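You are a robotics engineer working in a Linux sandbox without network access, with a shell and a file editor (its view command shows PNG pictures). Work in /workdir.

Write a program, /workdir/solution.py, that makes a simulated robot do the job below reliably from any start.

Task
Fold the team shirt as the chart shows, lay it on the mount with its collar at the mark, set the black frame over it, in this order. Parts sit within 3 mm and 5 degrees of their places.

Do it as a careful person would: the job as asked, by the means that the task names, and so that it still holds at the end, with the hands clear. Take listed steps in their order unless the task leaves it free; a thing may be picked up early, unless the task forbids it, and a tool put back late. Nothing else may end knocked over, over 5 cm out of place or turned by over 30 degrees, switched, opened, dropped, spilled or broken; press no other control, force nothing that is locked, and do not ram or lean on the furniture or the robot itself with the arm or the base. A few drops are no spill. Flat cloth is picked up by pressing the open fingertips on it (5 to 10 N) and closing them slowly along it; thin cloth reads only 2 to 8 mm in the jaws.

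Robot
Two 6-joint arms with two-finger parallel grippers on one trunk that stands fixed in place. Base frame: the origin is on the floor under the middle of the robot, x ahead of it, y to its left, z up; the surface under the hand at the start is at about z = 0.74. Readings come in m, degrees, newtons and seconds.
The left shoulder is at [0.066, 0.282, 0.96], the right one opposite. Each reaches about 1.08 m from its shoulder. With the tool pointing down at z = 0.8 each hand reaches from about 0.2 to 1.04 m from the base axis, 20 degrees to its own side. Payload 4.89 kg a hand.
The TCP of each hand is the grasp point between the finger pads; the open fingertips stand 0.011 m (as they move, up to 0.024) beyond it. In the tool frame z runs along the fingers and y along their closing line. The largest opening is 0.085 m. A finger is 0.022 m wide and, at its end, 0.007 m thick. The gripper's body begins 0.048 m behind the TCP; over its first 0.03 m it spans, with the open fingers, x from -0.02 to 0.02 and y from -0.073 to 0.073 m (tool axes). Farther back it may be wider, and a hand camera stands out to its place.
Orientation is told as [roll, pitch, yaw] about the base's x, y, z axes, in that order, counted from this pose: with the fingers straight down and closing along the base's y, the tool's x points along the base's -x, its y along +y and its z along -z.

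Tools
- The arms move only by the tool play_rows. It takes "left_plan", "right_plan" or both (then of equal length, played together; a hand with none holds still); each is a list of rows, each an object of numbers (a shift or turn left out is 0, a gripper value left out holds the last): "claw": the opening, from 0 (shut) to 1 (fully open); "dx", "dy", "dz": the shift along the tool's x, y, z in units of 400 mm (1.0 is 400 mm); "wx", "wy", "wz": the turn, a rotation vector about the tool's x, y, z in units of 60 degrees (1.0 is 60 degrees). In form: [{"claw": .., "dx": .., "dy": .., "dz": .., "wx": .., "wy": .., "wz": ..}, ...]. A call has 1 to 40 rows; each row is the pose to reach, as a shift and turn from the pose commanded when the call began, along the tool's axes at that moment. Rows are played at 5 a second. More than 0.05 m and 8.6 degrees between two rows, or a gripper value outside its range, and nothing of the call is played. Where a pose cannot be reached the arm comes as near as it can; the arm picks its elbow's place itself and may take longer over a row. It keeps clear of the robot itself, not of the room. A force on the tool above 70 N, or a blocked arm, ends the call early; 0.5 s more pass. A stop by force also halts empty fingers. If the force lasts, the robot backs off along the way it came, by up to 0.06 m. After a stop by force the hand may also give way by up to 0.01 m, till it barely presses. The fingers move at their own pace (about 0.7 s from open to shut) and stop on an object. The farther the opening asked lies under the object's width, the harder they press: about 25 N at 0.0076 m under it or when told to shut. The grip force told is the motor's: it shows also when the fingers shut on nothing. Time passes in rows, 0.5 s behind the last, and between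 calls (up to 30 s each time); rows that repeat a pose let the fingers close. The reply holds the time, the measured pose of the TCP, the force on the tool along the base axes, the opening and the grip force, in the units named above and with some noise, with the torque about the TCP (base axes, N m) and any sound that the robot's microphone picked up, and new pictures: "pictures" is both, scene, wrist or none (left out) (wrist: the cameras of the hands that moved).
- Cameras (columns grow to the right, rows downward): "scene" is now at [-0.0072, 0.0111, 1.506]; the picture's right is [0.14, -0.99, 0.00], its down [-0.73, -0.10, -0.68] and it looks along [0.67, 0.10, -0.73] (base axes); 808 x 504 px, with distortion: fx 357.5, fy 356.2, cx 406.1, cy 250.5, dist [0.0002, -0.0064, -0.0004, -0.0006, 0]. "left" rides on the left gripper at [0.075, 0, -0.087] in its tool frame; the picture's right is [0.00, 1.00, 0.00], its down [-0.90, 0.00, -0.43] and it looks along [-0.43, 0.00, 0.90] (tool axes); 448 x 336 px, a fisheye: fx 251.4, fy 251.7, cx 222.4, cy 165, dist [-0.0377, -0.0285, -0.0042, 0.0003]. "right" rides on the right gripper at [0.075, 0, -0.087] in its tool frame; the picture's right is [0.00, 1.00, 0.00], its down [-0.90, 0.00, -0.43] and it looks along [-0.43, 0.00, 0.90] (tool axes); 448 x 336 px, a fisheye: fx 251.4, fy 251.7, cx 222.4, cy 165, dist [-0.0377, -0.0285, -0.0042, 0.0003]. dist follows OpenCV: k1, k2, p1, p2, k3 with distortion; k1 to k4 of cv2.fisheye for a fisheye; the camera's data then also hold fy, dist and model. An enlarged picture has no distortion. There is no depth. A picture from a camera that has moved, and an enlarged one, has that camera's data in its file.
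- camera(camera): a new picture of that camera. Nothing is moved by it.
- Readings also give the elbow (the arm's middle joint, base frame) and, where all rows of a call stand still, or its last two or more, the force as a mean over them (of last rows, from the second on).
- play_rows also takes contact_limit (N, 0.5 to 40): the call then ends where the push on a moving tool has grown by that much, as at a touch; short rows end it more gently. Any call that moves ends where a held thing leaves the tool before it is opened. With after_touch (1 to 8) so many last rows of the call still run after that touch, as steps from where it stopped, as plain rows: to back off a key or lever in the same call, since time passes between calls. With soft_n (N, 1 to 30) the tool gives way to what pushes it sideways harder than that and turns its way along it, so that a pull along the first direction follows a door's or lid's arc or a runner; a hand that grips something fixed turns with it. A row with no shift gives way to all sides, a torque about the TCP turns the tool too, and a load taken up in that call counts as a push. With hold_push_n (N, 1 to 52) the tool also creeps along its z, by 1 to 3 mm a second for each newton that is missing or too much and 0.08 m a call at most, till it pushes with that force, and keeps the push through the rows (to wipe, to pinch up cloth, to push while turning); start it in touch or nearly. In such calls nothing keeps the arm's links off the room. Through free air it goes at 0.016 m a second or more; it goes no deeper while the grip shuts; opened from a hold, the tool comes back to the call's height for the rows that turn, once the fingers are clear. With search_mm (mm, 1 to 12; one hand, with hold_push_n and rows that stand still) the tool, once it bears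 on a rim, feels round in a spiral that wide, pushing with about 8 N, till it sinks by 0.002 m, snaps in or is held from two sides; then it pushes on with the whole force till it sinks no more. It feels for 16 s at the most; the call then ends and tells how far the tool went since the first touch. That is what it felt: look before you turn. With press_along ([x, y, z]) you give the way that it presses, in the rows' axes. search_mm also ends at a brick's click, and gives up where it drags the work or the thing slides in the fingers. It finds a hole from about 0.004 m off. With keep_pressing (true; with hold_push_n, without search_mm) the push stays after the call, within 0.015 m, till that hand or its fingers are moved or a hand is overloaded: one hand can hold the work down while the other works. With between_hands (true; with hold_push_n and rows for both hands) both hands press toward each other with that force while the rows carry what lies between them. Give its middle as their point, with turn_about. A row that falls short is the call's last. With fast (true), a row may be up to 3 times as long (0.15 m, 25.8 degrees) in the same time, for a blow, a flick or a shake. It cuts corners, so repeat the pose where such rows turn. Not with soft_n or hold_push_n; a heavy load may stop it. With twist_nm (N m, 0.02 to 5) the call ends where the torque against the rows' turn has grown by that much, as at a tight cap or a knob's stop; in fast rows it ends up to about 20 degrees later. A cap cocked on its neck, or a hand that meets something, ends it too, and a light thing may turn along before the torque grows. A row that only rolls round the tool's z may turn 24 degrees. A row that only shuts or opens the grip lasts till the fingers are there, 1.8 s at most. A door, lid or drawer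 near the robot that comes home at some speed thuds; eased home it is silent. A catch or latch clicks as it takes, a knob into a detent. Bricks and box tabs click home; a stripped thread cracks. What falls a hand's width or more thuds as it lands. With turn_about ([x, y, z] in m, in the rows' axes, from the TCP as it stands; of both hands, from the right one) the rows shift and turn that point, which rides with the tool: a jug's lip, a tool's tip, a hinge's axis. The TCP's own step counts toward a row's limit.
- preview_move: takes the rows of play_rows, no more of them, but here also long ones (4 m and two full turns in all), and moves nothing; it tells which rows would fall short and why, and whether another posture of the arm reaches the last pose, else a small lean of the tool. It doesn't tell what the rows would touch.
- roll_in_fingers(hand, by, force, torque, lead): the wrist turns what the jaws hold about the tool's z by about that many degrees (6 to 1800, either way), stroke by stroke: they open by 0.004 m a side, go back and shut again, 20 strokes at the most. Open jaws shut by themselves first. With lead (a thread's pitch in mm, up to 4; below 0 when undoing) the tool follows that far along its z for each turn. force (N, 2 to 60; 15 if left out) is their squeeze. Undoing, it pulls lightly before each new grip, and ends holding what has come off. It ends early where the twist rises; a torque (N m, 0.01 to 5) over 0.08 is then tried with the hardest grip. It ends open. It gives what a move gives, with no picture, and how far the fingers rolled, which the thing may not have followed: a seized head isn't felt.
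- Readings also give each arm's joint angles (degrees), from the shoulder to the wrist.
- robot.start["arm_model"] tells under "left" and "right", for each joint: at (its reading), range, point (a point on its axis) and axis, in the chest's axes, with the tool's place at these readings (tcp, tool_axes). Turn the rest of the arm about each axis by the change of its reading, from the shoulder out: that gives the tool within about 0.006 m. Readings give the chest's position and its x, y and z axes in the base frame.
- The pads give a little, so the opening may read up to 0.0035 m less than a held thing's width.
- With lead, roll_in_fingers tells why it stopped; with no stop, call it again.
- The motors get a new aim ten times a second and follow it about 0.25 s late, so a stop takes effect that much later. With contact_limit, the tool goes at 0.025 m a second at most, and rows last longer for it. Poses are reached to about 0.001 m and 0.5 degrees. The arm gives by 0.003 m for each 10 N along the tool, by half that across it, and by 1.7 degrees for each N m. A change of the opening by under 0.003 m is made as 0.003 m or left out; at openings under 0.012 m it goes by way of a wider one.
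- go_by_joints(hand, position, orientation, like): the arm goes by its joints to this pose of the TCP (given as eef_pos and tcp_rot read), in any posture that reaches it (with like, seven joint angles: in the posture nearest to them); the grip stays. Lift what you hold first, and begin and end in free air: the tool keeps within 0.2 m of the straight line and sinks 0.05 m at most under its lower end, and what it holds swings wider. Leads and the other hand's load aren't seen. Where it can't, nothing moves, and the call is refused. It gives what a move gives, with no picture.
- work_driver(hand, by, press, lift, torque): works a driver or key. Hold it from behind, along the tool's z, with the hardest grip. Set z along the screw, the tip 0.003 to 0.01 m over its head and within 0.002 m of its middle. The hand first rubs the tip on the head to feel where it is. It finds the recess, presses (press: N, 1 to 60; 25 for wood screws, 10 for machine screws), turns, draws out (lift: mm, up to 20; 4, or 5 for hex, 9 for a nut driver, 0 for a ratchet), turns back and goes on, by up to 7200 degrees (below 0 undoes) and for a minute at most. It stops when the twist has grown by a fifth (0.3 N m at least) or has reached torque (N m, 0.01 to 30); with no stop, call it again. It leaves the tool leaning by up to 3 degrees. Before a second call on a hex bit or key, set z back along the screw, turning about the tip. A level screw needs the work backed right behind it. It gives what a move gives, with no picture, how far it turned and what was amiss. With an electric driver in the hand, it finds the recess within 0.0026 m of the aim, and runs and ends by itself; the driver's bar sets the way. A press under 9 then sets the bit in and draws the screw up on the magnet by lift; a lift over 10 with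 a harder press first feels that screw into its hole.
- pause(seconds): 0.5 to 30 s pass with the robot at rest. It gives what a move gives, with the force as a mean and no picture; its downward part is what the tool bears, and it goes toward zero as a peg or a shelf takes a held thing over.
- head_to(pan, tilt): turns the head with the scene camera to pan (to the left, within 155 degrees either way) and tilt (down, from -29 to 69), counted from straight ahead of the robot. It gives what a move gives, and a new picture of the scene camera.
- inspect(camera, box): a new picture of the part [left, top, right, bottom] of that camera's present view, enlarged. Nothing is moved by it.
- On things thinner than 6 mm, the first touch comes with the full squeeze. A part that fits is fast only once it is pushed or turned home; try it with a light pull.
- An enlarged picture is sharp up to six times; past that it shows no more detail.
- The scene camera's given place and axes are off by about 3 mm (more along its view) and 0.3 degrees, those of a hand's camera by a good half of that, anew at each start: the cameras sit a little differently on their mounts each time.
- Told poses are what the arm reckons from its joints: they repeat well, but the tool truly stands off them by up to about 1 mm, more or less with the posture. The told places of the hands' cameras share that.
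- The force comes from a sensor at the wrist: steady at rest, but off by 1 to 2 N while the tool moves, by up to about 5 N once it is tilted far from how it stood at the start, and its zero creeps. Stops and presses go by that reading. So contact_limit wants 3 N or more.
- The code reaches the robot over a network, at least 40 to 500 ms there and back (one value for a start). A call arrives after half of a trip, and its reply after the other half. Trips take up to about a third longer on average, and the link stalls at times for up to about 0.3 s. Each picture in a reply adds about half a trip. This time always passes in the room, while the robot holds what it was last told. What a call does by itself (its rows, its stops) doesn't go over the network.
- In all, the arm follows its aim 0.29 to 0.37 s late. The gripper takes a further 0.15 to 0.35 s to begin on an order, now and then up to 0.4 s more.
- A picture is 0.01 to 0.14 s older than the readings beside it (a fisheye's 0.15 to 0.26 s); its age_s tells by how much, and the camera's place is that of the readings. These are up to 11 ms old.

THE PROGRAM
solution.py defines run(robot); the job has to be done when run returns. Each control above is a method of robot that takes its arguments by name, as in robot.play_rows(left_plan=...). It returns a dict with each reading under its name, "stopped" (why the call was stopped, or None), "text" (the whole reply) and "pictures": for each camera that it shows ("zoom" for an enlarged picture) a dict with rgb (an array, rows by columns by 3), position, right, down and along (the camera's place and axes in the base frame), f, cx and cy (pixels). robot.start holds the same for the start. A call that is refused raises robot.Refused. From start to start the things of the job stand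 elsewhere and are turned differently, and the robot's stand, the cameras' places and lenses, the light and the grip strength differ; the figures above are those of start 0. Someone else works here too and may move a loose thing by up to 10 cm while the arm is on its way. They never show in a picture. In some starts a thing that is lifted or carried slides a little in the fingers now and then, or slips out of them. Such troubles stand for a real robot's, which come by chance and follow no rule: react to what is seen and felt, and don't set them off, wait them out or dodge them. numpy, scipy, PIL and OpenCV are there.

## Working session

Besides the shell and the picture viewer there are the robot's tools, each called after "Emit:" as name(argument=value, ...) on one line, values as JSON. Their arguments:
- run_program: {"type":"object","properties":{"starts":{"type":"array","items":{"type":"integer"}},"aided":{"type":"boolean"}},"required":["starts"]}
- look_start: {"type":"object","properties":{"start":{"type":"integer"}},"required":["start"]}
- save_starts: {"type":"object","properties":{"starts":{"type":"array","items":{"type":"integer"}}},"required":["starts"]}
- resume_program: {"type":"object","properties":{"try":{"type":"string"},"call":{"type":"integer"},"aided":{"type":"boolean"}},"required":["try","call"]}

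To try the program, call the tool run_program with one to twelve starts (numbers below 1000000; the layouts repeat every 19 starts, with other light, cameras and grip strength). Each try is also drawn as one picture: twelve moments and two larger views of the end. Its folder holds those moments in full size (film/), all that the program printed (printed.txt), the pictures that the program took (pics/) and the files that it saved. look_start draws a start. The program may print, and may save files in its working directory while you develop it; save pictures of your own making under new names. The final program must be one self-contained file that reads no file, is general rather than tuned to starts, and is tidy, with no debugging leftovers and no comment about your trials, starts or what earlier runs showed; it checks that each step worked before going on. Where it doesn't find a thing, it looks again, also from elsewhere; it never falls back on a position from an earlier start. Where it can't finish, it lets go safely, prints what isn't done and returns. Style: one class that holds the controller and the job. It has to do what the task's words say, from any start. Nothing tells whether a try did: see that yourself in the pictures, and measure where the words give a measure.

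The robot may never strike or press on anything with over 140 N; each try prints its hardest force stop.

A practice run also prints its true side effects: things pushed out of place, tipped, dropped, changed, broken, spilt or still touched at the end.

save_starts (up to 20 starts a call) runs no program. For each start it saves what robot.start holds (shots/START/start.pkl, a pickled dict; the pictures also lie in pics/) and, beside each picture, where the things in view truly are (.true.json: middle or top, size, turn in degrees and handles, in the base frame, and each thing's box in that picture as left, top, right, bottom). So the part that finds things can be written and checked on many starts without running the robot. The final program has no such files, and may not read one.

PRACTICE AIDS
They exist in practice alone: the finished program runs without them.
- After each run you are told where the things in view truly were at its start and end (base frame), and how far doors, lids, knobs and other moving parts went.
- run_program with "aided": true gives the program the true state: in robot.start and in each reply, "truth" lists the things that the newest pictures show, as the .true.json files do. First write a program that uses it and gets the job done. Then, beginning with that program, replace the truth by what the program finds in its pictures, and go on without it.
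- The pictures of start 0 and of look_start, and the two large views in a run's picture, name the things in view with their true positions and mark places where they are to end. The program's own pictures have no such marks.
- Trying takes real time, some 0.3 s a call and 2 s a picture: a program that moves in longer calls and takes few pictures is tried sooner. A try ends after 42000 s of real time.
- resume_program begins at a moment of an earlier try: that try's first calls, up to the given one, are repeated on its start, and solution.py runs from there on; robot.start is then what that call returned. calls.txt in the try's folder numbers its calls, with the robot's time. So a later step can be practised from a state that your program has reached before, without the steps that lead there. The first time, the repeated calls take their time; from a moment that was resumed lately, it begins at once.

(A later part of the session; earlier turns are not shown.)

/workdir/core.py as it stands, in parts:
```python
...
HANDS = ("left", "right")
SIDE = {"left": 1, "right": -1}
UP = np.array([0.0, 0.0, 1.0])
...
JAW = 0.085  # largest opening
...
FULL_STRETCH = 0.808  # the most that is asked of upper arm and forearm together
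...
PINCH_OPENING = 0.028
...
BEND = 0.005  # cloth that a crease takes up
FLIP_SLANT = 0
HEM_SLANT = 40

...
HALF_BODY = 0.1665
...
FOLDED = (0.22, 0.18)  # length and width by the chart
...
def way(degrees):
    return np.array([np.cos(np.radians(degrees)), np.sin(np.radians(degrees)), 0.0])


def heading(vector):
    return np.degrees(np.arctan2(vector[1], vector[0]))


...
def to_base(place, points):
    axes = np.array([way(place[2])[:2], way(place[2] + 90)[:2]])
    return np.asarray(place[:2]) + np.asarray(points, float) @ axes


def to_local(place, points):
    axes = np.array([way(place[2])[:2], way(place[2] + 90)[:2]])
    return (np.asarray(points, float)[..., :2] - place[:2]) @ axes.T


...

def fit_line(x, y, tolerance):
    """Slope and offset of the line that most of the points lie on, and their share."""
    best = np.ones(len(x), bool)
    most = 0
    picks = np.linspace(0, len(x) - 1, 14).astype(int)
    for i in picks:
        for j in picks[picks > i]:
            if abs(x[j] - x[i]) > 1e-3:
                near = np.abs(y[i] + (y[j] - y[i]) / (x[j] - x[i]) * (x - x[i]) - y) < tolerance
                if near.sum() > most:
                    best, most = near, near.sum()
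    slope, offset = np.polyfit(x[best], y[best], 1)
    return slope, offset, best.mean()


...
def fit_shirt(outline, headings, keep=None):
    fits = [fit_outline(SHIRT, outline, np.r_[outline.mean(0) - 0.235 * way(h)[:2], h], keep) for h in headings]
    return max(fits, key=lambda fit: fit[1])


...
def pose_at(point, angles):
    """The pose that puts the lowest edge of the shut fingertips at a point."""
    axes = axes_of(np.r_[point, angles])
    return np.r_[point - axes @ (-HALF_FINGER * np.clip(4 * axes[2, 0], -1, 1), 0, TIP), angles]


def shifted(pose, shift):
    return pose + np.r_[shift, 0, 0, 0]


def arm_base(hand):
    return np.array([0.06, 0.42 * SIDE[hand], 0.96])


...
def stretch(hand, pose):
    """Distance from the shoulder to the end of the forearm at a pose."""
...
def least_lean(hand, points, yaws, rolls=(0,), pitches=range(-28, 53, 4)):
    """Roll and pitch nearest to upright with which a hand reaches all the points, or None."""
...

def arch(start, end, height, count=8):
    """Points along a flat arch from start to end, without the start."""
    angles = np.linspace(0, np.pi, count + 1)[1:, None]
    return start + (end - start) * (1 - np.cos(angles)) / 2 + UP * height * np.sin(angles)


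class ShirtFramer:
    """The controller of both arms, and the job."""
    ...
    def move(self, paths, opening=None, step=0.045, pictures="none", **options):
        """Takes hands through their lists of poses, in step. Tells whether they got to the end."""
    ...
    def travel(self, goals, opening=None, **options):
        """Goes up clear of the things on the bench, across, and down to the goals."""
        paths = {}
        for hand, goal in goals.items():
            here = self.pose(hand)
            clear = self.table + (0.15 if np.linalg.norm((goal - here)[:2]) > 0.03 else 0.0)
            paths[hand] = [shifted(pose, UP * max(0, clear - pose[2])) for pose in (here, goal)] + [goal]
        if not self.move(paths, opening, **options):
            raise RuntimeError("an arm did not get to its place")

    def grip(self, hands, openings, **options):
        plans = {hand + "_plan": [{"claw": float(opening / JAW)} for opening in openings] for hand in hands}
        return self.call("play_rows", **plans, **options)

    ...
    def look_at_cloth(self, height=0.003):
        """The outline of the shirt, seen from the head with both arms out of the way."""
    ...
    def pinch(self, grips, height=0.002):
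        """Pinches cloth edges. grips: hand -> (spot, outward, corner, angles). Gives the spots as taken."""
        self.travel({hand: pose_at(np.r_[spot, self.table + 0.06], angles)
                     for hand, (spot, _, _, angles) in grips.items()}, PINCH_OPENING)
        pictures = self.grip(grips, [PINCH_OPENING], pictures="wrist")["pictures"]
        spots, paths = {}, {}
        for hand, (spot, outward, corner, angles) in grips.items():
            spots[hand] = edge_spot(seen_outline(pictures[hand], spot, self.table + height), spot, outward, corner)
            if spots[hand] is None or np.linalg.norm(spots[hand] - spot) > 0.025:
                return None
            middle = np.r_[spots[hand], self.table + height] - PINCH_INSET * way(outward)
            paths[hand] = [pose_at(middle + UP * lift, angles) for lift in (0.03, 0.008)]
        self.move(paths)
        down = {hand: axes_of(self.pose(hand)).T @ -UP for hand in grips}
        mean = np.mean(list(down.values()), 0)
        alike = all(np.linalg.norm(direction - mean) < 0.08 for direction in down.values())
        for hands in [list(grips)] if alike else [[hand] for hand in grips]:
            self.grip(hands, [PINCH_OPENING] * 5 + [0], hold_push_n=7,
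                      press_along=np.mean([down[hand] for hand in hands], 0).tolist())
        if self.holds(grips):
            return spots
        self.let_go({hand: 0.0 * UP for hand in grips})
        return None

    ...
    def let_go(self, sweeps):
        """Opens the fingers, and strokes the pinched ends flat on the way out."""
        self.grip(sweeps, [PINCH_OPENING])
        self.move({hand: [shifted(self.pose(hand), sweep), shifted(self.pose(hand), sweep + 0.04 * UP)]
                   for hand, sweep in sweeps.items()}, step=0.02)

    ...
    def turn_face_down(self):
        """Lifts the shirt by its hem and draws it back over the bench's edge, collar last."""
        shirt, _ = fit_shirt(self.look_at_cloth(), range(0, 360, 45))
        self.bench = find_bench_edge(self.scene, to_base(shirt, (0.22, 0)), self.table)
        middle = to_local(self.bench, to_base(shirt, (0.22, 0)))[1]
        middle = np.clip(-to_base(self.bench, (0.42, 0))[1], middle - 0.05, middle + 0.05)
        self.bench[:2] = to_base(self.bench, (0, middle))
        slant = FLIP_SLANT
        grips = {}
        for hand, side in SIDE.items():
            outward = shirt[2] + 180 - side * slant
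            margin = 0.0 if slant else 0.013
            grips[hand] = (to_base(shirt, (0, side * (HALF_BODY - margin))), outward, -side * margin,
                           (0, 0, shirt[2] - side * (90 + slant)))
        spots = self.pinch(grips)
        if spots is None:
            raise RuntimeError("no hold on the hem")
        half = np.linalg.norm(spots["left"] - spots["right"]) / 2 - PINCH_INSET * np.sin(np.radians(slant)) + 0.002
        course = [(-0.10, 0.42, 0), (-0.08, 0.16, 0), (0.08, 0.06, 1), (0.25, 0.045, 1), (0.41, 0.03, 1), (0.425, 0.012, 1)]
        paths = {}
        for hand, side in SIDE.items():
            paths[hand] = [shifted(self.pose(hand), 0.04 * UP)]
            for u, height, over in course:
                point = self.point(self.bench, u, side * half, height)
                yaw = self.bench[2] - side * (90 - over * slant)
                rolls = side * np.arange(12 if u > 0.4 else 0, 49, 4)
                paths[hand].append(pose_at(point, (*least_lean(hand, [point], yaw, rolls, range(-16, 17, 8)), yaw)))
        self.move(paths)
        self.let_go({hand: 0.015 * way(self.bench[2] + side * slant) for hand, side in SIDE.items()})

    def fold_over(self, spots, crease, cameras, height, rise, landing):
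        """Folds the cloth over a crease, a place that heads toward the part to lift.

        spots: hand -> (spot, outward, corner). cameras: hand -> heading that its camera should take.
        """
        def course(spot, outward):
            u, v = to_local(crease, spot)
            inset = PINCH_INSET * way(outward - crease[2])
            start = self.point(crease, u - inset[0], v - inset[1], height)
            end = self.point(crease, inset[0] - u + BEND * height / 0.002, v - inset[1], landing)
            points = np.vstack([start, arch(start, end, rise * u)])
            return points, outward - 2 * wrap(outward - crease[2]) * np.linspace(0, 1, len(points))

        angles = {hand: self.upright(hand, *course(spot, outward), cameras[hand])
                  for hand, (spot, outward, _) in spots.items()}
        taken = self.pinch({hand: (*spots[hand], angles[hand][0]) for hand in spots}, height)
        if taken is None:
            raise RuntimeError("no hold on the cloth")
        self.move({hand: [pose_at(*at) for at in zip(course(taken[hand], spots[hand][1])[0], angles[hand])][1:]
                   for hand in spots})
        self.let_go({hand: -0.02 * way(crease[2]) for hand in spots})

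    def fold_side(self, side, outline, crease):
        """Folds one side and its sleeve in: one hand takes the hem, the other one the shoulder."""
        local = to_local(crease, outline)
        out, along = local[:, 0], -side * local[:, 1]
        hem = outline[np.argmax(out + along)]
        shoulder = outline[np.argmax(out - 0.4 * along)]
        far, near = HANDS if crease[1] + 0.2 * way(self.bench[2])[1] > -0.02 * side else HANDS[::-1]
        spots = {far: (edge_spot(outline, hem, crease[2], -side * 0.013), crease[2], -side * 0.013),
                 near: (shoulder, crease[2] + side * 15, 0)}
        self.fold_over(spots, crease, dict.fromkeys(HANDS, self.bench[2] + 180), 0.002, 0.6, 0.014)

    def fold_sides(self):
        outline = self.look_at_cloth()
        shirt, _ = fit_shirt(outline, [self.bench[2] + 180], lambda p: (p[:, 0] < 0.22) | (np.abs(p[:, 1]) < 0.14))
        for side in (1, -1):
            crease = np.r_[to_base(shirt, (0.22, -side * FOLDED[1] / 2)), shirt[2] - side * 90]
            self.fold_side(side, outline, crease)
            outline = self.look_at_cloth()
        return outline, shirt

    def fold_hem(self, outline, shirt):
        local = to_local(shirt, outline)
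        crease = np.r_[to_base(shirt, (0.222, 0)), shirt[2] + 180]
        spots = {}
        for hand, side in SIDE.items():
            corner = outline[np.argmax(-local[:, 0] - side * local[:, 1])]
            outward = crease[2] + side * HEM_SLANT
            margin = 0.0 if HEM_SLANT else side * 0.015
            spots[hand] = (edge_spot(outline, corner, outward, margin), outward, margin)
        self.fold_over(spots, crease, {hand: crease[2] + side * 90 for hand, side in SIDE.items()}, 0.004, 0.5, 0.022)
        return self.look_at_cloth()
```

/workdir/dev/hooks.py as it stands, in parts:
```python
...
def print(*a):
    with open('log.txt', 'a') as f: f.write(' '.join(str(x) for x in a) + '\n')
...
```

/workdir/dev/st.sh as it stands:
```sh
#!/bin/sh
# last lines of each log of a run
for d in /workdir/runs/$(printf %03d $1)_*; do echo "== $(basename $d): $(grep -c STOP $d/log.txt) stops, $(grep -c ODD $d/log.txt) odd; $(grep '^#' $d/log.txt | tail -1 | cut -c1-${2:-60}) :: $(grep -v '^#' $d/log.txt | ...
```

```bash
cd /workdir && cut -c1-330 runs/008_start19/log.txt | head -60; python3 dev/mont.py 2 600 8:19:left:-1 8:19:right:-1
```

```text
#1 play_rows grip<dev<run t=21.2 wall=121 | l [0.5123,0.1675,0.7657] r[0.2,0.0,-134.4] F[1.1,-1.8,6.9] w0.0016 g5.1 | r [0.5094,-0.1436,0.766] r[-0.5,-0.1,135.8] F[1.5,2.3,7.1] w0.0032 g8.6
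t: 21.2
left_eef_pos: [0.5123, 0.1675, 0.7657]
left_tcp_rot: [0.2, 0.0, -134.4]
left_contact_force: [1.1, -1.8, 6.9]
left_mean force: [1.13, -1.18, 6.0]
left_torque: [-0.09, 0.02, -0.02]
left_gripper_width: 0.0016
left_grasp_force: 5.1
left_joint angles: [14.1, 26.8, 0.0, 121.2, 148.2, 89.9, -120.3]
left_elbow: [0.2441, 0.366, 1.34]
right_eef_pos: [0.5094, -0.1436, 0.766]
right_tcp_rot: [-0.5, -0.1, 135.8]
right_contact_force: [1.5, 2.3, 7.1]
right_mean force: [1.03, 1.75, 6.09]
right_torque: [0.06, -0.03, 0.0]
right_gripper_width: 0.0032
right_grasp_force: 8.6
right_joint angles: [16.7, 27.5, 0.0, 119.7, 147.7, 89.7, -119.0]
right_elbow: [0.2462, -0.357, 1.337]
left joints allow a turn about the tool's z of: [50.0, -290.0]
right joints allow a turn about the tool's z of: [290.0, -50.0]
chest position: [-0.0002, 0.0, 0.96]
chest axes: [[1.0, 0.0, 0.0002], [0.0, 1.0, 0.0], [-0.0002, 0.0, 1.0]]
head pan, tilt: [0.0, 45.0]
#2 play_rows grip<dev<run t=22.4 wall=137 | l [0.5123,0.1675,0.7657] r[0.2,0.0,-134.4] F[1.4,-1.7,7.0] w0.0016 g4.8 | r [0.5094,-0.1436,0.766] r[-0.5,-0.1,135.8] F[1.8,1.9,7.0] w0.0032 g8.4
t: 22.4
left_eef_pos: [0.5123, 0.1675, 0.7657]
left_tcp_rot: [0.2, 0.0, -134.4]
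left_contact_force: [1.4, -1.7, 7.0]
left_mean force: [1.29, -1.65, 6.99]
left_torque: [-0.11, 0.06, -0.01]
left_gripper_width: 0.0016
left_grasp_force: 4.8
left_joint angles: [14.1, 26.8, 0.0, 121.2, 148.2, 89.9, -120.3]
left_elbow: [0.2441, 0.366, 1.34]
right_eef_pos: [0.5094, -0.1436, 0.766]
right_tcp_rot: [-0.5, -0.1, 135.8]
right_contact_force: [1.8, 1.9, 7.0]
right_mean force: [1.44, 2.16, 6.93]
right_torque: [0.11, 0.01, -0.01]
right_gripper_width: 0.0032
right_grasp_force: 8.4
right_joint angles: [16.7, 27.5, 0.0, 119.7, 147.7, 89.7, -119.0]
right_elbow: [0.2462, -0.357, 1.337]
left joints allow a turn about the tool's z of: [50.0, -290.0]
right joints allow a turn about the tool's z of: [290.0, -50.0]
chest position: [-0.0002, 0.0, 0.96]
chest axes: [[1.0, 0.0, 0.0002], [0.0, 1.0, 0.0], [-0.0002, 0.0, 1.0]]
head pan, tilt: [0.0, 45.0]
#3 play_rows dev<run<<module> t=23.5 wall=158 | l [0.5111,0.1683,0.772] r[-0.1,0.1,-134.4] F[0.0,0.0,-0.6] w0.0016 g4.8 | r [0.5095,-0.1448,0.7726] r[-0.2,-0.1,135.8] F[0.5,0.7,0.3] w0.0032 g9.3
#4 play_rows grip<dev<run t=25.1 wall=180 | l [0.511,0.1682,0.7721] r[-0.1,0.1,-134.4] F[0.1,0.1,-0.4] w0.0016 g5.1 | r [0.5094,-0.1448,0.7727] r[-0.2,-0.1,135.8] F[0.0,0.3,0.4] w0.0032 g8.9
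```

View /tmp/m.png

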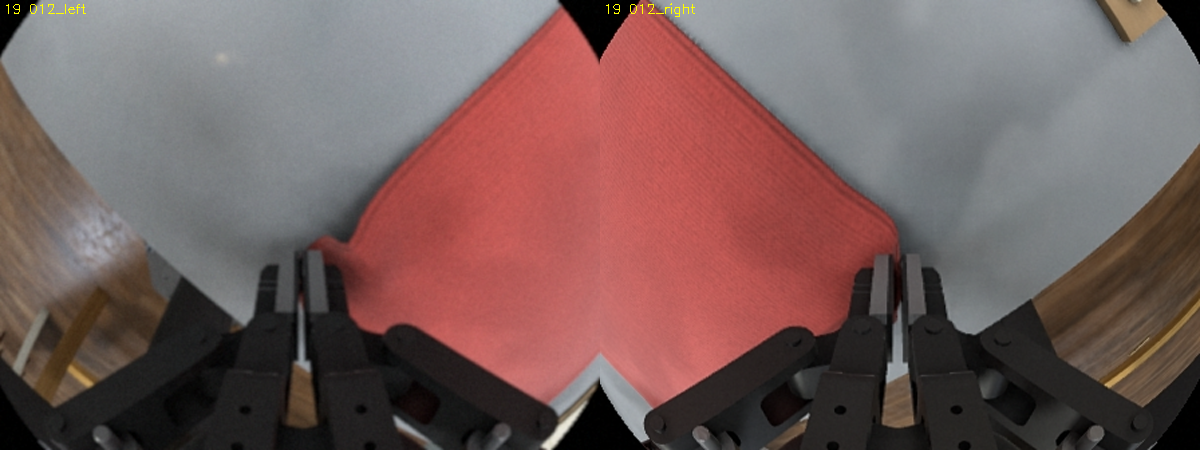

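```bash
cd /workdir && python3 - <<'E'
import glob,re
for f in sorted(glob.glob('runs/00[567]_*/log.txt')):
    pt=0;out=[]
    for l in open(f):
        m=re.search(r' t=([\d.]+)',l)
        if not m: continue
        t=float(m.group(1))
        if l.startswith('[pinch]') or l.startswith('[close]') or ('grip<pinch' in l and 'w0.02' not in l):
            out.append(f"{t-pt:.1f}s "+','.join(f"{float(w)*1000:.1f}/{float(g):.0f}" for w,g in re.findall(r' w([\d.]+) g([\d.]+)',l)))
        pt=t
    if out: print(f.split('/')[1],' | '.join(out))
E
```

```text
006_start114 3.2s 2.9/25,2.9/26
006_start133 3.3s 2.5/38,2.5/32
006_start152 8.2s 2.3/27,2.9/4
006_start171 2.8s 2.3/23,2.8/24
006_start190 3.1s 2.5/31,2.5/32
006_start209 2.5s 2.3/33,2.3/34
006_start76 7.7s 4.8/4,4.4/4
006_start95 3.9s 4.0/31,3.6/31
007_start0 3.3s 3.6/25,2.3/25
007_start12 2.6s 3.2/42,2.3/42
007_start13 2.7s 1.9/25,3.2/25 | 3.1s 4.3/25,3.2/25
007_start19 7.0s 1.6/6,3.2/9
007_start24 6.7s 2.1/14,3.2/10 | 2.5s 2.1/44,2.8/44 | 2.6s 2.1/43 | 2.5s 2.8/43 | 2.7s 2.1/43,2.1/44
007_start30 6.9s 2.0/6,3.6/4
007_start31 2.9s 1.9/22,2.9/22
007_start34 2.7s 1.4/44,2.5/44
007_start41 6.8s 5.3/6,2.7/12
007_start44 2.7s 2.4/21,3.2/21 | 4.1s 3.6/20,2.4/21
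007_start48 4.2s 3.7/26,4.0/26 | 3.8s 3.1/26,3.1/26
007_start7 6.7s 4.0/25,2.6/13
```

```bash
cd /workdir && python3 - <<'E'
s=open('core.py').read()
s=s.replace('''def arch(start''','''def within_reach(hand, pose):
    """The pose, drawn back toward the shoulder as far as the arm needs."""
    while stretch(hand, pose) > FULL_STRETCH:
        pose = shifted(pose, -0.005 * way(heading(pose[:3] - arm_base(hand))))
    return pose


def arch(start''')
s=s.replace("[shifted(pose, UP * max(0, clear - pose[2])) for pose in (here, goal)] + [goal]","[within_reach(hand, shifted(pose, UP * max(0, clear - pose[2]))) for pose in (here, goal)] + [goal]")
s=s.replace("""        self.travel({hand: pose_at(np.r_[spot, self.table + 0.06], angles)
""","""        self.travel({hand: within_reach(hand, pose_at(np.r_[spot, self.table + 0.06], angles))
""")
s=s.replace("""            self.grip(hands, [PINCH_OPENING] * 5 + [0], hold_push_n=7,
                      press_along=np.mean([down[hand] for hand in hands], 0).tolist())
""","""            self.grip(hands, [PINCH_OPENING] * 5, hold_push_n=PRESS,
                      press_along=np.mean([down[hand] for hand in hands], 0).tolist())
        self.grip(grips, CLOSING)
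""")
s=s.replace("for lift in (0.03, 0.008)]","for lift in (0.03, 0.006)]")
s=s.replace("""        self.move({hand: [shifted(self.pose(hand), sweep), shifted(self.pose(hand), sweep + 0.04 * UP)]
""","""        self.move({hand: [within_reach(hand, shifted(self.pose(hand), sweep + lift * UP)) for lift in (0, 0.04)]
""")
s=s.replace("FLIP_SLANT = 0\n","PRESS = 6\nCLOSING = [0.018, 0]\n")
a=s.index("        slant = FLIP_SLANT"); b=s.index("    def fold_over(self")
s=s[:a]+'''        spots = self.pinch({hand: (to_base(shirt, (0, side * (HALF_BODY - 0.013))), shirt[2] + 180, -side * 0.013,
                                   (0, 0, shirt[2] - side * 90)) for hand, side in SIDE.items()})
        if spots is None:
            raise RuntimeError("no hold on the hem")
        half = np.linalg.norm(spots["left"] - spots["right"]) / 2 + 0.002
        course = [(-0.10, 0.42), (-0.08, 0.16), (0.08, 0.06), (0.25, 0.045), (0.41, 0.025), (0.425, 0.009)]
        paths = {}
        for hand, side in SIDE.items():
            paths[hand] = [shifted(self.pose(hand), 0.04 * UP)]
            yaw = self.bench[2] - side * 90
            for u, height in course:
                point = self.point(self.bench, u, side * half, height)
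                rolls = side * np.arange(8 if u > 0.4 else 0, 49, 4)
                paths[hand].append(pose_at(point, (*least_lean(hand, [point], yaw, rolls, range(-16, 17, 8)), yaw)))
        if not self.move(paths):
            raise RuntimeError("lost the shirt")
        self.let_go(dict.fromkeys(HANDS, 0.02 * way(self.bench[2])))

    def find_back(self):
        """The outline and the place of the shirt as it lies face down."""
        outline = self.look_at_cloth()
        return outline, fit_shirt(outline, [self.bench[2] + 180], lambda p: (p[:, 0] < 0.22) | (np.abs(p[:, 1]) < 0.14))[0]

    def spread_sleeves(self, shirt, height, opening, stroke):
        """Strokes both sleeves outward, just clear of the cloth that lies flat."""
        paths = {}
        for hand, side in SIDE.items():
            points = [self.point(shirt, u, -side * v, height + lift) for (u, v), lift in
                      zip((stroke[0], stroke[0], stroke[1], stroke[1]), (0.03, 0, 0, 0.04))]
            yaw = shirt[2] + 180 - side * 90
            lean = least_lean(hand, points, yaw, pitches=range(-16, 17, 4))
            paths[hand] = [shifted(pose_at(point, (*lean, yaw)), -UP * tip_rise(opening)) for point in points]
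        self.travel({hand: path[0] for hand, path in paths.items()}, opening)
        self.move({hand: path[1:] for hand, path in paths.items()}, step=0.025)

'''+s[b:]
s=s.replace("def fold_over(self, spots, crease, cameras, height, rise, landing):","def fold_over(self, spots, crease, cameras, height, rise, landings):")
s=s.replace("def course(spot, outward):","def course(hand, spot, outward):").replace("v - inset[1], landing)","v - inset[1], landings[hand])")
s=s.replace("*course(spot, outward)","*course(hand, spot, outward)").replace("zip(course(taken[hand]","zip(course(hand, taken[hand]")
s=s.replace("0.002, 0.6, 0.014)","0.002, 0.6,\n                       {far: 0.014, near: 0.015 if side > 0 else 0.026})")
s=s.replace("0.004, 0.5, 0.022)","0.004, 0.5,\n                       dict.fromkeys(HANDS, 0.024))")
s=s.replace("shoulder = outline[np.argmax(out - 0.4 * along)]","shoulder = outline[np.argmax(out - 0.15 * along)]").replace("crease[2] + side * 15, 0)","crease[2] + side * 8, 0)")
a=s.index("    def fold_sides(self"); b=s.index("        spots = {}\n        for hand, side in SIDE.items():\n            corner")
s=s[:a]+'''    def fold_sides(self):
        outline, shirt = self.find_back()
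        for side in (1, -1):
            crease = np.r_[to_base(shirt, (0.22, -side * FOLDED[1] / 2)), shirt[2] - side * 90]
            self.fold_side(side, outline, crease)
            outline = self.look_at_cloth()
        return outline

    def fold_hem(self, outline):
        strip, size = fit_box(outline, self.bench[2])
        local = to_local(strip, outline)
        hem = np.median(local[(local[:, 0] > 0.1) & (np.abs(local[:, 1]) < 0.06), 0])
        neck = np.median(local[(local[:, 0] < -0.1) & (np.abs(local[:, 1]) < 0.025), 0])
        crease = np.r_[to_base(strip, ((hem + neck) / 2 - 0.005, 0)), strip[2]]
'''+s[b:]
s=s.replace("corner = outline[np.argmax(-local[:, 0] - side * local[:, 1])]","corner = outline[np.argmax(local[:, 0] + side * local[:, 1])]")
s=s.replace('''def fit_line(''','''def fit_box(outline, near_heading):
    """The place, length and width of the narrowest box round an outline."""
    def spread(turn):
        across = to_local((0, 0, turn), outline)[:, 1]
        return np.percentile(across, 85) - np.percentile(across, 15)

    turn = min(near_heading + np.arange(-20, 20.1, 0.25), key=spread)
    local = to_local((0, 0, turn), outline)
    low, high = local.min(0), local.max(0)
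    sides = np.percentile(local[:, 1], (15, 85))
    return np.r_[to_base((0, 0, turn), ((low[0] + high[0]) / 2, sides.mean())), turn], high - low


def fit_line(''')
s=s.replace('''def shifted(''','''def tip_rise(opening):
    """How far the fingertips draw back as the jaws open."""
    return 0.013 * (opening / JAW) ** 2.4


def shifted(''')
s=s.replace("def to_local(place, points):\n    axes = np.array([way(place[2])[:2], way(place[2] + 90)[:2]])\n    return (np.asarray(points, float)[..., :2] - place[:2])","def to_local(place, points):\n    axes = np.array([way(place[2])[:2], way(place[2] + 90)[:2]])\n    return (np.asarray(points, float)[..., :2] - np.asarray(place[:2]))")
open('core.py','w').write(s)
E
cat > dev/x1.py <<'E'
def dev(robot):
    global HEM_SLANT, CLOSING
    HEM_SLANT = 0 if VAR == 2 else 40
    CLOSING = [[0.018, 0], [0], [0.021, 0.014, 0]][VAR % 3]
    j = ShirtFramer(robot)
    j.turn_face_down()
    o, shirt = j.find_back()
    if VAR == 0: j.spread_sleeves(shirt, .005, .05, ((.325, .10), (.30, .262)))
    if VAR == 1: j.spread_sleeves(shirt, .0035, .0, ((.35, .10), (.31, .262)))
    if VAR == 2: j.spread_sleeves(shirt, .0035, .04, ((.335, .10), (.305, .262)))
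    if VAR == 3: j.spread_sleeves(shirt, .007, .04, ((.335, .10), (.305, .262)))
    j.fold_hem(j.fold_sides())
E
./mk x1; python3 dev/fake.py 19 | cut -c1-200 | tail -22 | grep -v park
```

```text
Traceback (most recent call last):
  File "/workdir/solution.py", line 560, in run
    try: dev(robot)
         ~~~^^^^^^^
  File "/workdir/solution.py", line 573, in dev
    j.fold_hem(j.fold_sides())
               ~~~~~~~~~~~~^^
  File "/workdir/solution.py", line 509, in fold_sides
    self.fold_side(side, outline, crease)
    ~~~~~~~~~~~~~~^^^^^^^^^^^^^^^^^^^^^^^
  File "/workdir/solution.py", line 502, in fold_side
    self.fold_over(spots, crease, dict.fromkeys(HANDS, self.bench[2] + 180), 0.002, 0.6,
    ~~~~~~~~~~~~~~^^^^^^^^^^^^^^^^^^^^^^^^^^^^^^^^^^^^^^^^^^^^^^^^^^^^^^^^^^^^^^^^^^^^^^
  File "/workdir/solution.py", line 484, in fold_over
    angles = {hand: self.upright(hand, *course(hand, spot, outward), cameras[hand])
                    ~~~~~~~~~~~~^^^^^^^^^^^^^^^^^^^^^^^^^^^^^^^^^^^^^^^^^^^^^^^^^^^
  File "/workdir/solution.py", line 369, in upright
    raise RuntimeError("the cloth lies out of reach")
RuntimeError: the cloth lies out of reach
```

Emit:
run_program(starts=[0,13,12,22,30,25,47,54,39,72,62,59])

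```text
start 0: the program ran to its end; ended at 58 s after 20 calls; force stops 0; side effects: none; picture: runs/009_start0/film.png
truly, at the start (base frame, m): red team shirt middle [0.732, 0.012, 0.742], its own corners (two of the hem, then the upper outer ends) [[0.499, 0.178, 0.742], [0.5, -0.155, 0.742], [0.847, -0.24, 0.743], [0.845, 0.265, 0.743]], the middle of its top edge [0.934, 0.013, 0.742], 100% lying open; black box frame middle [0.742, 0.494, 0.78], turned -162.0 degrees; shirt mount middle [0.656, -0.415, 0.748], turned -93.0 degrees
truly, at the end (base frame, m): red team shirt middle [0.667, 0.086, 0.744], its own corners (two of the hem, then the upper outer ends) [[0.919, 0.179, 0.757], [0.833, -0.12, 0.757], [0.497, -0.117, 0.746], [0.591, 0.279, 0.757]], the middle of its top edge [0.486, 0.141, 0.742], 96% lying open; black box frame middle [0.742, 0.494, 0.78], turned -162.0 degrees

start 13: the program ran to its end; ended at 53 s after 20 calls; force stops 0; side effects: shirt cover is still touched; picture: runs/009_start13/film.png
truly, at the start (base frame, m): red team shirt middle [0.692, -0.099, 0.742], its own corners (two of the hem, then the upper outer ends) [[0.446, 0.047, 0.742], [0.475, -0.285, 0.742], [0.828, -0.341, 0.743], [0.784, 0.162, 0.743]], the middle of its top edge [0.894, -0.082, 0.742], 100% lying open; black box frame middle [0.656, 0.374, 0.78], turned 154.0 degrees; shirt mount middle [0.652, -0.531, 0.748], turned -88.0 degrees
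truly, at the end (base frame, m): red team shirt middle [0.634, 0.008, 0.743], its own corners (two of the hem, then the upper outer ends) [[0.862, 0.157, 0.753], [0.841, -0.155, 0.757], [0.516, -0.237, 0.741], [0.53, 0.26, 0.744]], the middle of its top edge [0.436, 0.016, 0.742], 100% lying open; black box frame middle [0.656, 0.374, 0.78], turned 154.0 degrees; brass clip middle [0.647, 0.699, 0.763], turned -88.0 degrees

start 12: the program ran to its end; ended at 59 s after 20 calls; force stops 0; side effects: none; picture: runs/009_start12/film.png
truly, at the start (base frame, m): red team shirt middle [0.823, -0.032, 0.742], its own corners (two of the hem, then the upper outer ends) [[0.573, 0.108, 0.742], [0.611, -0.223, 0.742], [0.965, -0.269, 0.743], [0.908, 0.232, 0.743]], the middle of its top edge [1.024, -0.009, 0.742], 100% lying open; black box frame middle [0.821, 0.475, 0.78], turned -50.0 degrees; shirt mount middle [0.808, -0.428, 0.748], turned -87.0 degrees
truly, at the end (base frame, m): red team shirt middle [0.775, -0.047, 0.743], its own corners (two of the hem, then the upper outer ends) [[0.979, 0.144, 0.749], [1.006, -0.17, 0.757], [0.694, -0.304, 0.744], [0.632, 0.186, 0.743]], the middle of its top edge [0.578, -0.074, 0.742], 100% lying open; black box frame middle [0.821, 0.475, 0.78], turned -50.0 degrees

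start 22: the program ran to its end; ended at 54 s after 20 calls; force stops 0; side effects: none; picture: runs/009_start22/film.png
truly, at the start (base frame, m): red team shirt middle [0.712, 0.017, 0.742], its own corners (two of the hem, then the upper outer ends) [[0.481, 0.186, 0.742], [0.478, -0.147, 0.742], [0.824, -0.236, 0.743], [0.829, 0.268, 0.743]], the middle of its top edge [0.914, 0.015, 0.742], 100% lying open; black box frame middle [0.698, 0.44, 0.78], turned 83.0 degrees; shirt mount middle [0.631, -0.409, 0.748], turned -94.0 degrees; shirt chart middle [1.002, -0.382, 0.873], turned -94.0 degrees
truly, at the end (base frame, m): red team shirt middle [0.664, 0.013, 0.742], its own corners (two of the hem, then the upper outer ends) [[0.903, 0.155, 0.753], [0.871, -0.161, 0.757], [0.533, -0.226, 0.747], [0.574, 0.271, 0.745]], the middle of its top edge [0.465, 0.029, 0.742], 100% lying open; black box frame middle [0.698, 0.44, 0.78], turned 83.0 degrees

start 30: the program ran to its end; ended at 52 s after 19 calls; force stops 0; side effects: none; picture: runs/009_start30/film.png
truly, at the start (base frame, m): red team shirt middle [0.834, -0.197, 0.742], its own corners (two of the hem, then the upper outer ends) [[0.61, -0.02, 0.742], [0.595, -0.353, 0.742], [0.937, -0.455, 0.743], [0.96, 0.05, 0.743]], the middle of its top edge [1.037, -0.207, 0.742], 100% lying open; black box frame middle [0.825, 0.264, 0.78], turned 164.0 degrees; shirt mount middle [0.737, -0.62, 0.748], turned -96.0 degrees
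truly, at the end (base frame, m): red team shirt middle [0.801, -0.109, 0.743], its own corners (two of the hem, then the upper outer ends) [[1.052, 0.006, 0.752], [0.978, -0.302, 0.754], [0.643, -0.33, 0.748], [0.74, 0.157, 0.748]], the middle of its top edge [0.608, -0.069, 0.742], 100% lying open; black box frame middle [0.834, 0.292, 0.78], turned 165.0 degrees

start 25: the program ran to its end; ended at 47 s after 17 calls; force stops 1, the hardest at 70 N; side effects: none; picture: runs/009_start25/film.png
truly, at the start (base frame, m): red team shirt middle [0.722, 0.048, 0.742], its own corners (two of the hem, then the upper outer ends) [[0.475, 0.191, 0.742], [0.507, -0.14, 0.742], [0.86, -0.193, 0.743], [0.812, 0.31, 0.743]], the middle of its top edge [0.924, 0.067, 0.742], 100% lying open; black box frame middle [0.717, 0.512, 0.78], turned 3.0 degrees; shirt mount middle [0.686, -0.385, 0.748], turned -88.0 degrees; shirt chart middle [1.02, -0.32, 0.873], turned -84.0 degrees
truly, at the end (base frame, m): red team shirt middle [0.491, 0.445, 0.743], its own corners (two of the hem, then the upper outer ends) [[0.497, 0.48, 0.642], [0.425, 0.659, 0.745], [0.495, 0.432, 0.757], [0.605, 0.323, 0.752]], the middle of its top edge [0.511, 0.391, 0.759], 38% lying open; black box frame middle [0.717, 0.512, 0.78], turned 3.0 degrees; shirt mount middle [0.687, -0.387, 0.748], turned -87.0 degrees

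start 47: the program ran to its end; ended at 54 s after 20 calls; force stops 1, the hardest at 82 N; side effects: none; picture: runs/009_start47/film.png
truly, at the start (base frame, m): red team shirt middle [0.755, 0.017, 0.742], its own corners (two of the hem, then the upper outer ends) [[0.525, 0.185, 0.742], [0.522, -0.148, 0.742], [0.868, -0.236, 0.743], [0.872, 0.268, 0.743]], the middle of its top edge [0.958, 0.015, 0.742], 100% lying open; black box frame middle [0.72, 0.491, 0.78], turned 34.0 degrees; shirt mount middle [0.675, -0.409, 0.748], turned -93.0 degrees
truly, at the end (base frame, m): red team shirt middle [0.641, 0.2, 0.762], its own corners (two of the hem, then the upper outer ends) [[0.636, 0.023, 0.742], [0.502, 0.281, 0.748], [0.684, 0.183, 0.81], [0.632, 0.316, 0.742]], the middle of its top edge [0.615, 0.26, 0.778], 33% lying open; black box frame middle [0.72, 0.491, 0.78], turned 34.0 degrees

start 54: the program ran to its end; ended at 48 s after 17 calls; force stops 2, the hardest at 83 N; side effects: team shirt on the floor; picture: runs/009_start54/film.png
truly, at the start (base frame, m): red team shirt middle [0.746, -0.004, 0.742], its own corners (two of the hem, then the upper outer ends) [[0.512, 0.158, 0.742], [0.518, -0.175, 0.742], [0.866, -0.255, 0.743], [0.856, 0.25, 0.743]], the middle of its top edge [0.949, -0.001, 0.742], 100% lying open; black box frame middle [0.723, 0.458, 0.78], turned 29.0 degrees; shirt mount middle [0.678, -0.433, 0.748], turned -92.0 degrees
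truly, at the end (base frame, m): red team shirt middle [0.438, 0.358, 0.589], its own corners (two of the hem, then the upper outer ends) [[0.315, 0.275, 0.442], [0.461, 0.288, 0.361], [0.45, 0.531, 0.544], [0.458, 0.249, 0.751]], the middle of its top edge [0.435, 0.431, 0.738], 26% lying open; black box frame middle [0.723, 0.458, 0.78], turned 29.0 degrees; shirt mount middle [0.678, -0.433, 0.748], turned -92.0 degrees

start 39: the program ran to its end; ended at 50 s after 19 calls; force stops 0; side effects: none; picture: runs/009_start39/film.png
truly, at the start (base frame, m): red team shirt middle [0.781, -0.074, 0.742], its own corners (two of the hem, then the upper outer ends) [[0.557, 0.103, 0.742], [0.542, -0.23, 0.742], [0.885, -0.331, 0.743], [0.907, 0.173, 0.743]], the middle of its top edge [0.983, -0.083, 0.742], 100% lying open; black box frame middle [0.775, 0.411, 0.78], turned -169.0 degrees; shirt mount middle [0.686, -0.497, 0.748], turned -95.0 degrees; shirt chart middle [1.045, -0.481, 0.873], turned -95.0 degrees
truly, at the end (base frame, m): red team shirt middle [0.734, 0.102, 0.745], its own corners (two of the hem, then the upper outer ends) [[1.004, 0.177, 0.742], [0.881, -0.119, 0.755], [0.542, -0.076, 0.75], [0.675, 0.263, 0.786]], the middle of its top edge [0.557, 0.182, 0.742], 92% lying open; black box frame middle [0.783, 0.428, 0.78], turned -170.0 degrees; shirt mount middle [0.686, -0.497, 0.748], turned -95.0 degrees

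start 72: the program ran to its end; ended at 86 s after 32 calls; force stops 0; side effects: none; picture: runs/009_start72/film.png
truly, at the start (base frame, m): red team shirt middle [0.83, 0.134, 0.742], its own corners (two of the hem, then the upper outer ends) [[0.573, 0.259, 0.742], [0.63, -0.069, 0.742], [0.986, -0.095, 0.743], [0.9, 0.402, 0.743]], the middle of its top edge [1.03, 0.168, 0.742], 100% lying open; black box frame middle [0.694, 0.605, 0.78], turned -160.0 degrees; shirt mount middle [0.826, -0.3, 0.748], turned -83.0 degrees
truly, at the end (base frame, m): red team shirt middle [0.788, 0.049, 0.744], its own corners (two of the hem, then the upper outer ends) [[1.008, 0.103, 0.755], [1.012, -0.046, 0.757], [0.694, -0.17, 0.744], [0.685, -0.007, 0.754]], the middle of its top edge [0.584, 0.072, 0.742], 74% lying open; shirt mount middle [0.83, -0.314, 0.748], turned -82.0 degrees; shirt chart middle [1.164, -0.187, 0.873], turned -83.0 degrees

start 62: the program ran to its end; ended at 62 s after 20 calls; force stops 0; side effects: none; picture: runs/009_start62/film.png
truly, at the start (base frame, m): red team shirt middle [0.763, 0.083, 0.742], its own corners (two of the hem, then the upper outer ends) [[0.52, 0.232, 0.742], [0.544, -0.1, 0.742], [0.896, -0.161, 0.743], [0.86, 0.343, 0.743]], the middle of its top edge [0.966, 0.097, 0.742], 100% lying open; black box frame middle [0.736, 0.557, 0.78], turned -51.0 degrees; shirt mount middle [0.717, -0.348, 0.748], turned -89.0 degrees
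truly, at the end (base frame, m): red team shirt middle [0.723, 0.033, 0.742], its own corners (two of the hem, then the upper outer ends) [[0.949, 0.196, 0.753], [0.948, -0.125, 0.756], [0.612, -0.218, 0.742], [0.61, 0.281, 0.748]], the middle of its top edge [0.521, 0.032, 0.742], 100% lying open; black box frame middle [0.736, 0.557, 0.78], turned -51.0 degrees

start 59: the program ran to its end; ended at 53 s after 20 calls; force stops 0; side effects: none; picture: runs/009_start59/film.png
truly, at the start (base frame, m): red team shirt middle [0.766, -0.05, 0.742], its own corners (two of the hem, then the upper outer ends) [[0.526, 0.104, 0.742], [0.544, -0.229, 0.742], [0.895, -0.296, 0.743], [0.867, 0.208, 0.743]], the middle of its top edge [0.969, -0.039, 0.742], 100% lying open; black box frame middle [0.699, 0.374, 0.78], turned 94.0 degrees; shirt mount middle [0.713, -0.481, 0.748], turned -90.0 degrees
truly, at the end (base frame, m): red team shirt middle [0.708, 0.032, 0.743], its own corners (two of the hem, then the upper outer ends) [[0.94, 0.174, 0.754], [0.919, -0.146, 0.749], [0.575, -0.206, 0.746], [0.623, 0.269, 0.77]], the middle of its top edge [0.509, 0.051, 0.742], 100% lying open; black box frame middle [0.705, 0.399, 0.78], turned 91.0 degrees
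```

```bash
cd /workdir; dev/st.sh 9 170; python3 dev/ov.py 4 9:0:2 9:13:2 9:12:2 9:22:2 9:30:2 9:39:2 9:72:2 9:62:2 9:59:2 9:72:3 9:22:1 9:59:1; grep -h "spread" runs/009_start25/log.txt runs/009_start0/log.txt runs/009_start22/log.txt| cut -c1-330
```

```text
== 009_start0: 0 stops, 1 odd; #20 play_rows travel<pinch<fold_over t=57.5 wall=615 ODD ['left hand out of reach,approached as far as the arm can:row 17 (row 17: the arm would meet the other arm; short :: RuntimeError: an arm did not get to its place
== 009_start12: 0 stops, 1 odd; #20 play_rows travel<pinch<fold_over t=58.7 wall=634 ODD ['right hand out of reach,approached as far as the arm can:row 23 (row 23: the arm would meet the other arm; shor :: RuntimeError: an arm did not get to its place
== 009_start13: 0 stops, 1 odd; #20 play_rows travel<pinch<fold_over t=53.2 wall=564 ODD ['the left upper arm leant on something,up to 8 N:'] | l [0.865,0.1604,0.8253] r[0.0,0.0,-2.4] F[0.3,0.0,-0.3] w0 :: RuntimeError: an arm did not get to its place
== 009_start22: 0 stops, 1 odd; #20 play_rows travel<pinch<fold_over t=53.6 wall=709 ODD ['left hand out of reach,approached as far as the arm can:row 18 (row 18: the arm would meet the other arm; short :: RuntimeError: an arm did not get to its place
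== 009_start25: 1 stops, 1 odd; #17 play_rows travel<park<look_at_cloth t=47.2 wall=743 STOP stopped in row 8 (right hand): the force on the tool passed its limit at 70 N (the readings are from after th :: RuntimeError: an arm did not get to its place
== 009_start30: 0 stops, 0 odd; #19 inspect zoom<look_at_cloth<find_back t=None wall=547 :: RuntimeError: the cloth lies out of reach
== 009_start39: 0 stops, 0 odd; #19 inspect zoom<look_at_cloth<find_back t=None wall=639 :: RuntimeError: the cloth lies out of reach
== 009_start47: 1 stops, 4 odd; #20 play_rows travel<pinch<fold_over t=53.5 wall=654 ODD ['right hand out of reach,approached as far as the arm can:row 17 (row 17: the arm would meet the other arm; shor :: RuntimeError: an arm did not get to its place
== 009_start54: 2 stops, 2 odd; #17 play_rows travel<park<look_at_cloth t=48.1 wall=645 STOP stopped in row 7 (right hand): the force on the tool passed its limit at 83 N (the readings are from after th :: RuntimeError: an arm did not get to its place
== 009_start59: 0 stops, 1 odd; #20 play_rows travel<pinch<fold_over t=53.3 wall=584 ODD ['left hand out of reach,approached as far as the arm can:row 18 (row 18: the arm would meet the other arm; short :: RuntimeError: an arm did not get to its place
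== 009_start62: 0 stops, 1 odd; #20 play_rows travel<pinch<fold_over t=61.5 wall=618 ODD ['right hand out of reach,approached as far as the arm can:row 18 (row 18: the arm would meet the other arm; shor :: RuntimeError: an arm did not get to its place
== 009_start72: 0 stops, 1 odd; #32 play_rows travel<pinch<fold_over t=86.4 wall=831 ODD ['left hand out of reach,approached as far as the arm can:row 22 (row 22: the arm would meet the other arm; short :: RuntimeError: an arm did not get to its place
#15 play_rows travel<spread_sleeves<dev t=42.1 wall=689 | l [0.5456,0.0953,0.7973] r[-0.3,-0.1,-89.1] F[0.1,-0.1,-0.6] w0.0 g23.5 | r [0.5465,-0.1046,0.798] r[0.2,0.1,90.7] F[0.3,0.2,0.3] w0.0 g22.4
#16 play_rows spread_sleeves<dev<run t=45.2 wall=717 | l [0.5816,0.2491,0.8085] r[0.3,-1.7,-89.6] F[0.5,-30.3,-0.8] w0.0 g22.9 | r [0.5886,-0.2576,0.8077] r[-0.4,-2.1,90.7] F[-0.1,31.4,-0.3] w0.0 g23.1
#15 play_rows travel<spread_sleeves<dev t=43.2 wall=537 | l [0.5975,0.1057,0.795] r[-0.3,0.3,-93.0] F[-0.3,0.9,0.1] w0.0496 g0.1 | r [0.5848,-0.0942,0.7961] r[0.0,-0.3,86.9] F[-0.3,-0.7,0.3] w0.05 g0.1
#16 play_rows spread_sleeves<dev<run t=46.2 wall=599 | l [0.6292,0.2653,0.804] r[0.2,-0.2,-93.0] F[-0.7,0.6,0.0] w0.0496 g0.1 | r [0.6019,-0.2576,0.8056] r[-0.1,0.2,86.9] F[-0.5,-0.4,-0.1] w0.05 g0.1
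#15 play_rows travel<spread_sleeves<dev t=40.1 wall=682 | l [0.5547,0.1207,0.7969] r[-0.4,0.0,-94.2] F[0.5,-0.5,-0.6] w0.0 g27.3 | r [0.5404,-0.0794,0.7976] r[-0.1,0.0,85.7] F[0.4,0.4,-0.1] w0.0 g28.4
#16 play_rows spread_sleeves<dev<run t=43.0 wall=700 | l [0.6077,0.2792,0.8081] r[0.2,0.1,-94.7] F[0.0,-0.1,-0.8] w0.0 g27.6 | r [0.5648,-0.2434,0.8074] r[0.0,0.0,85.2] F[0.5,-0.1,-0.2] w0.0 g28.5
```

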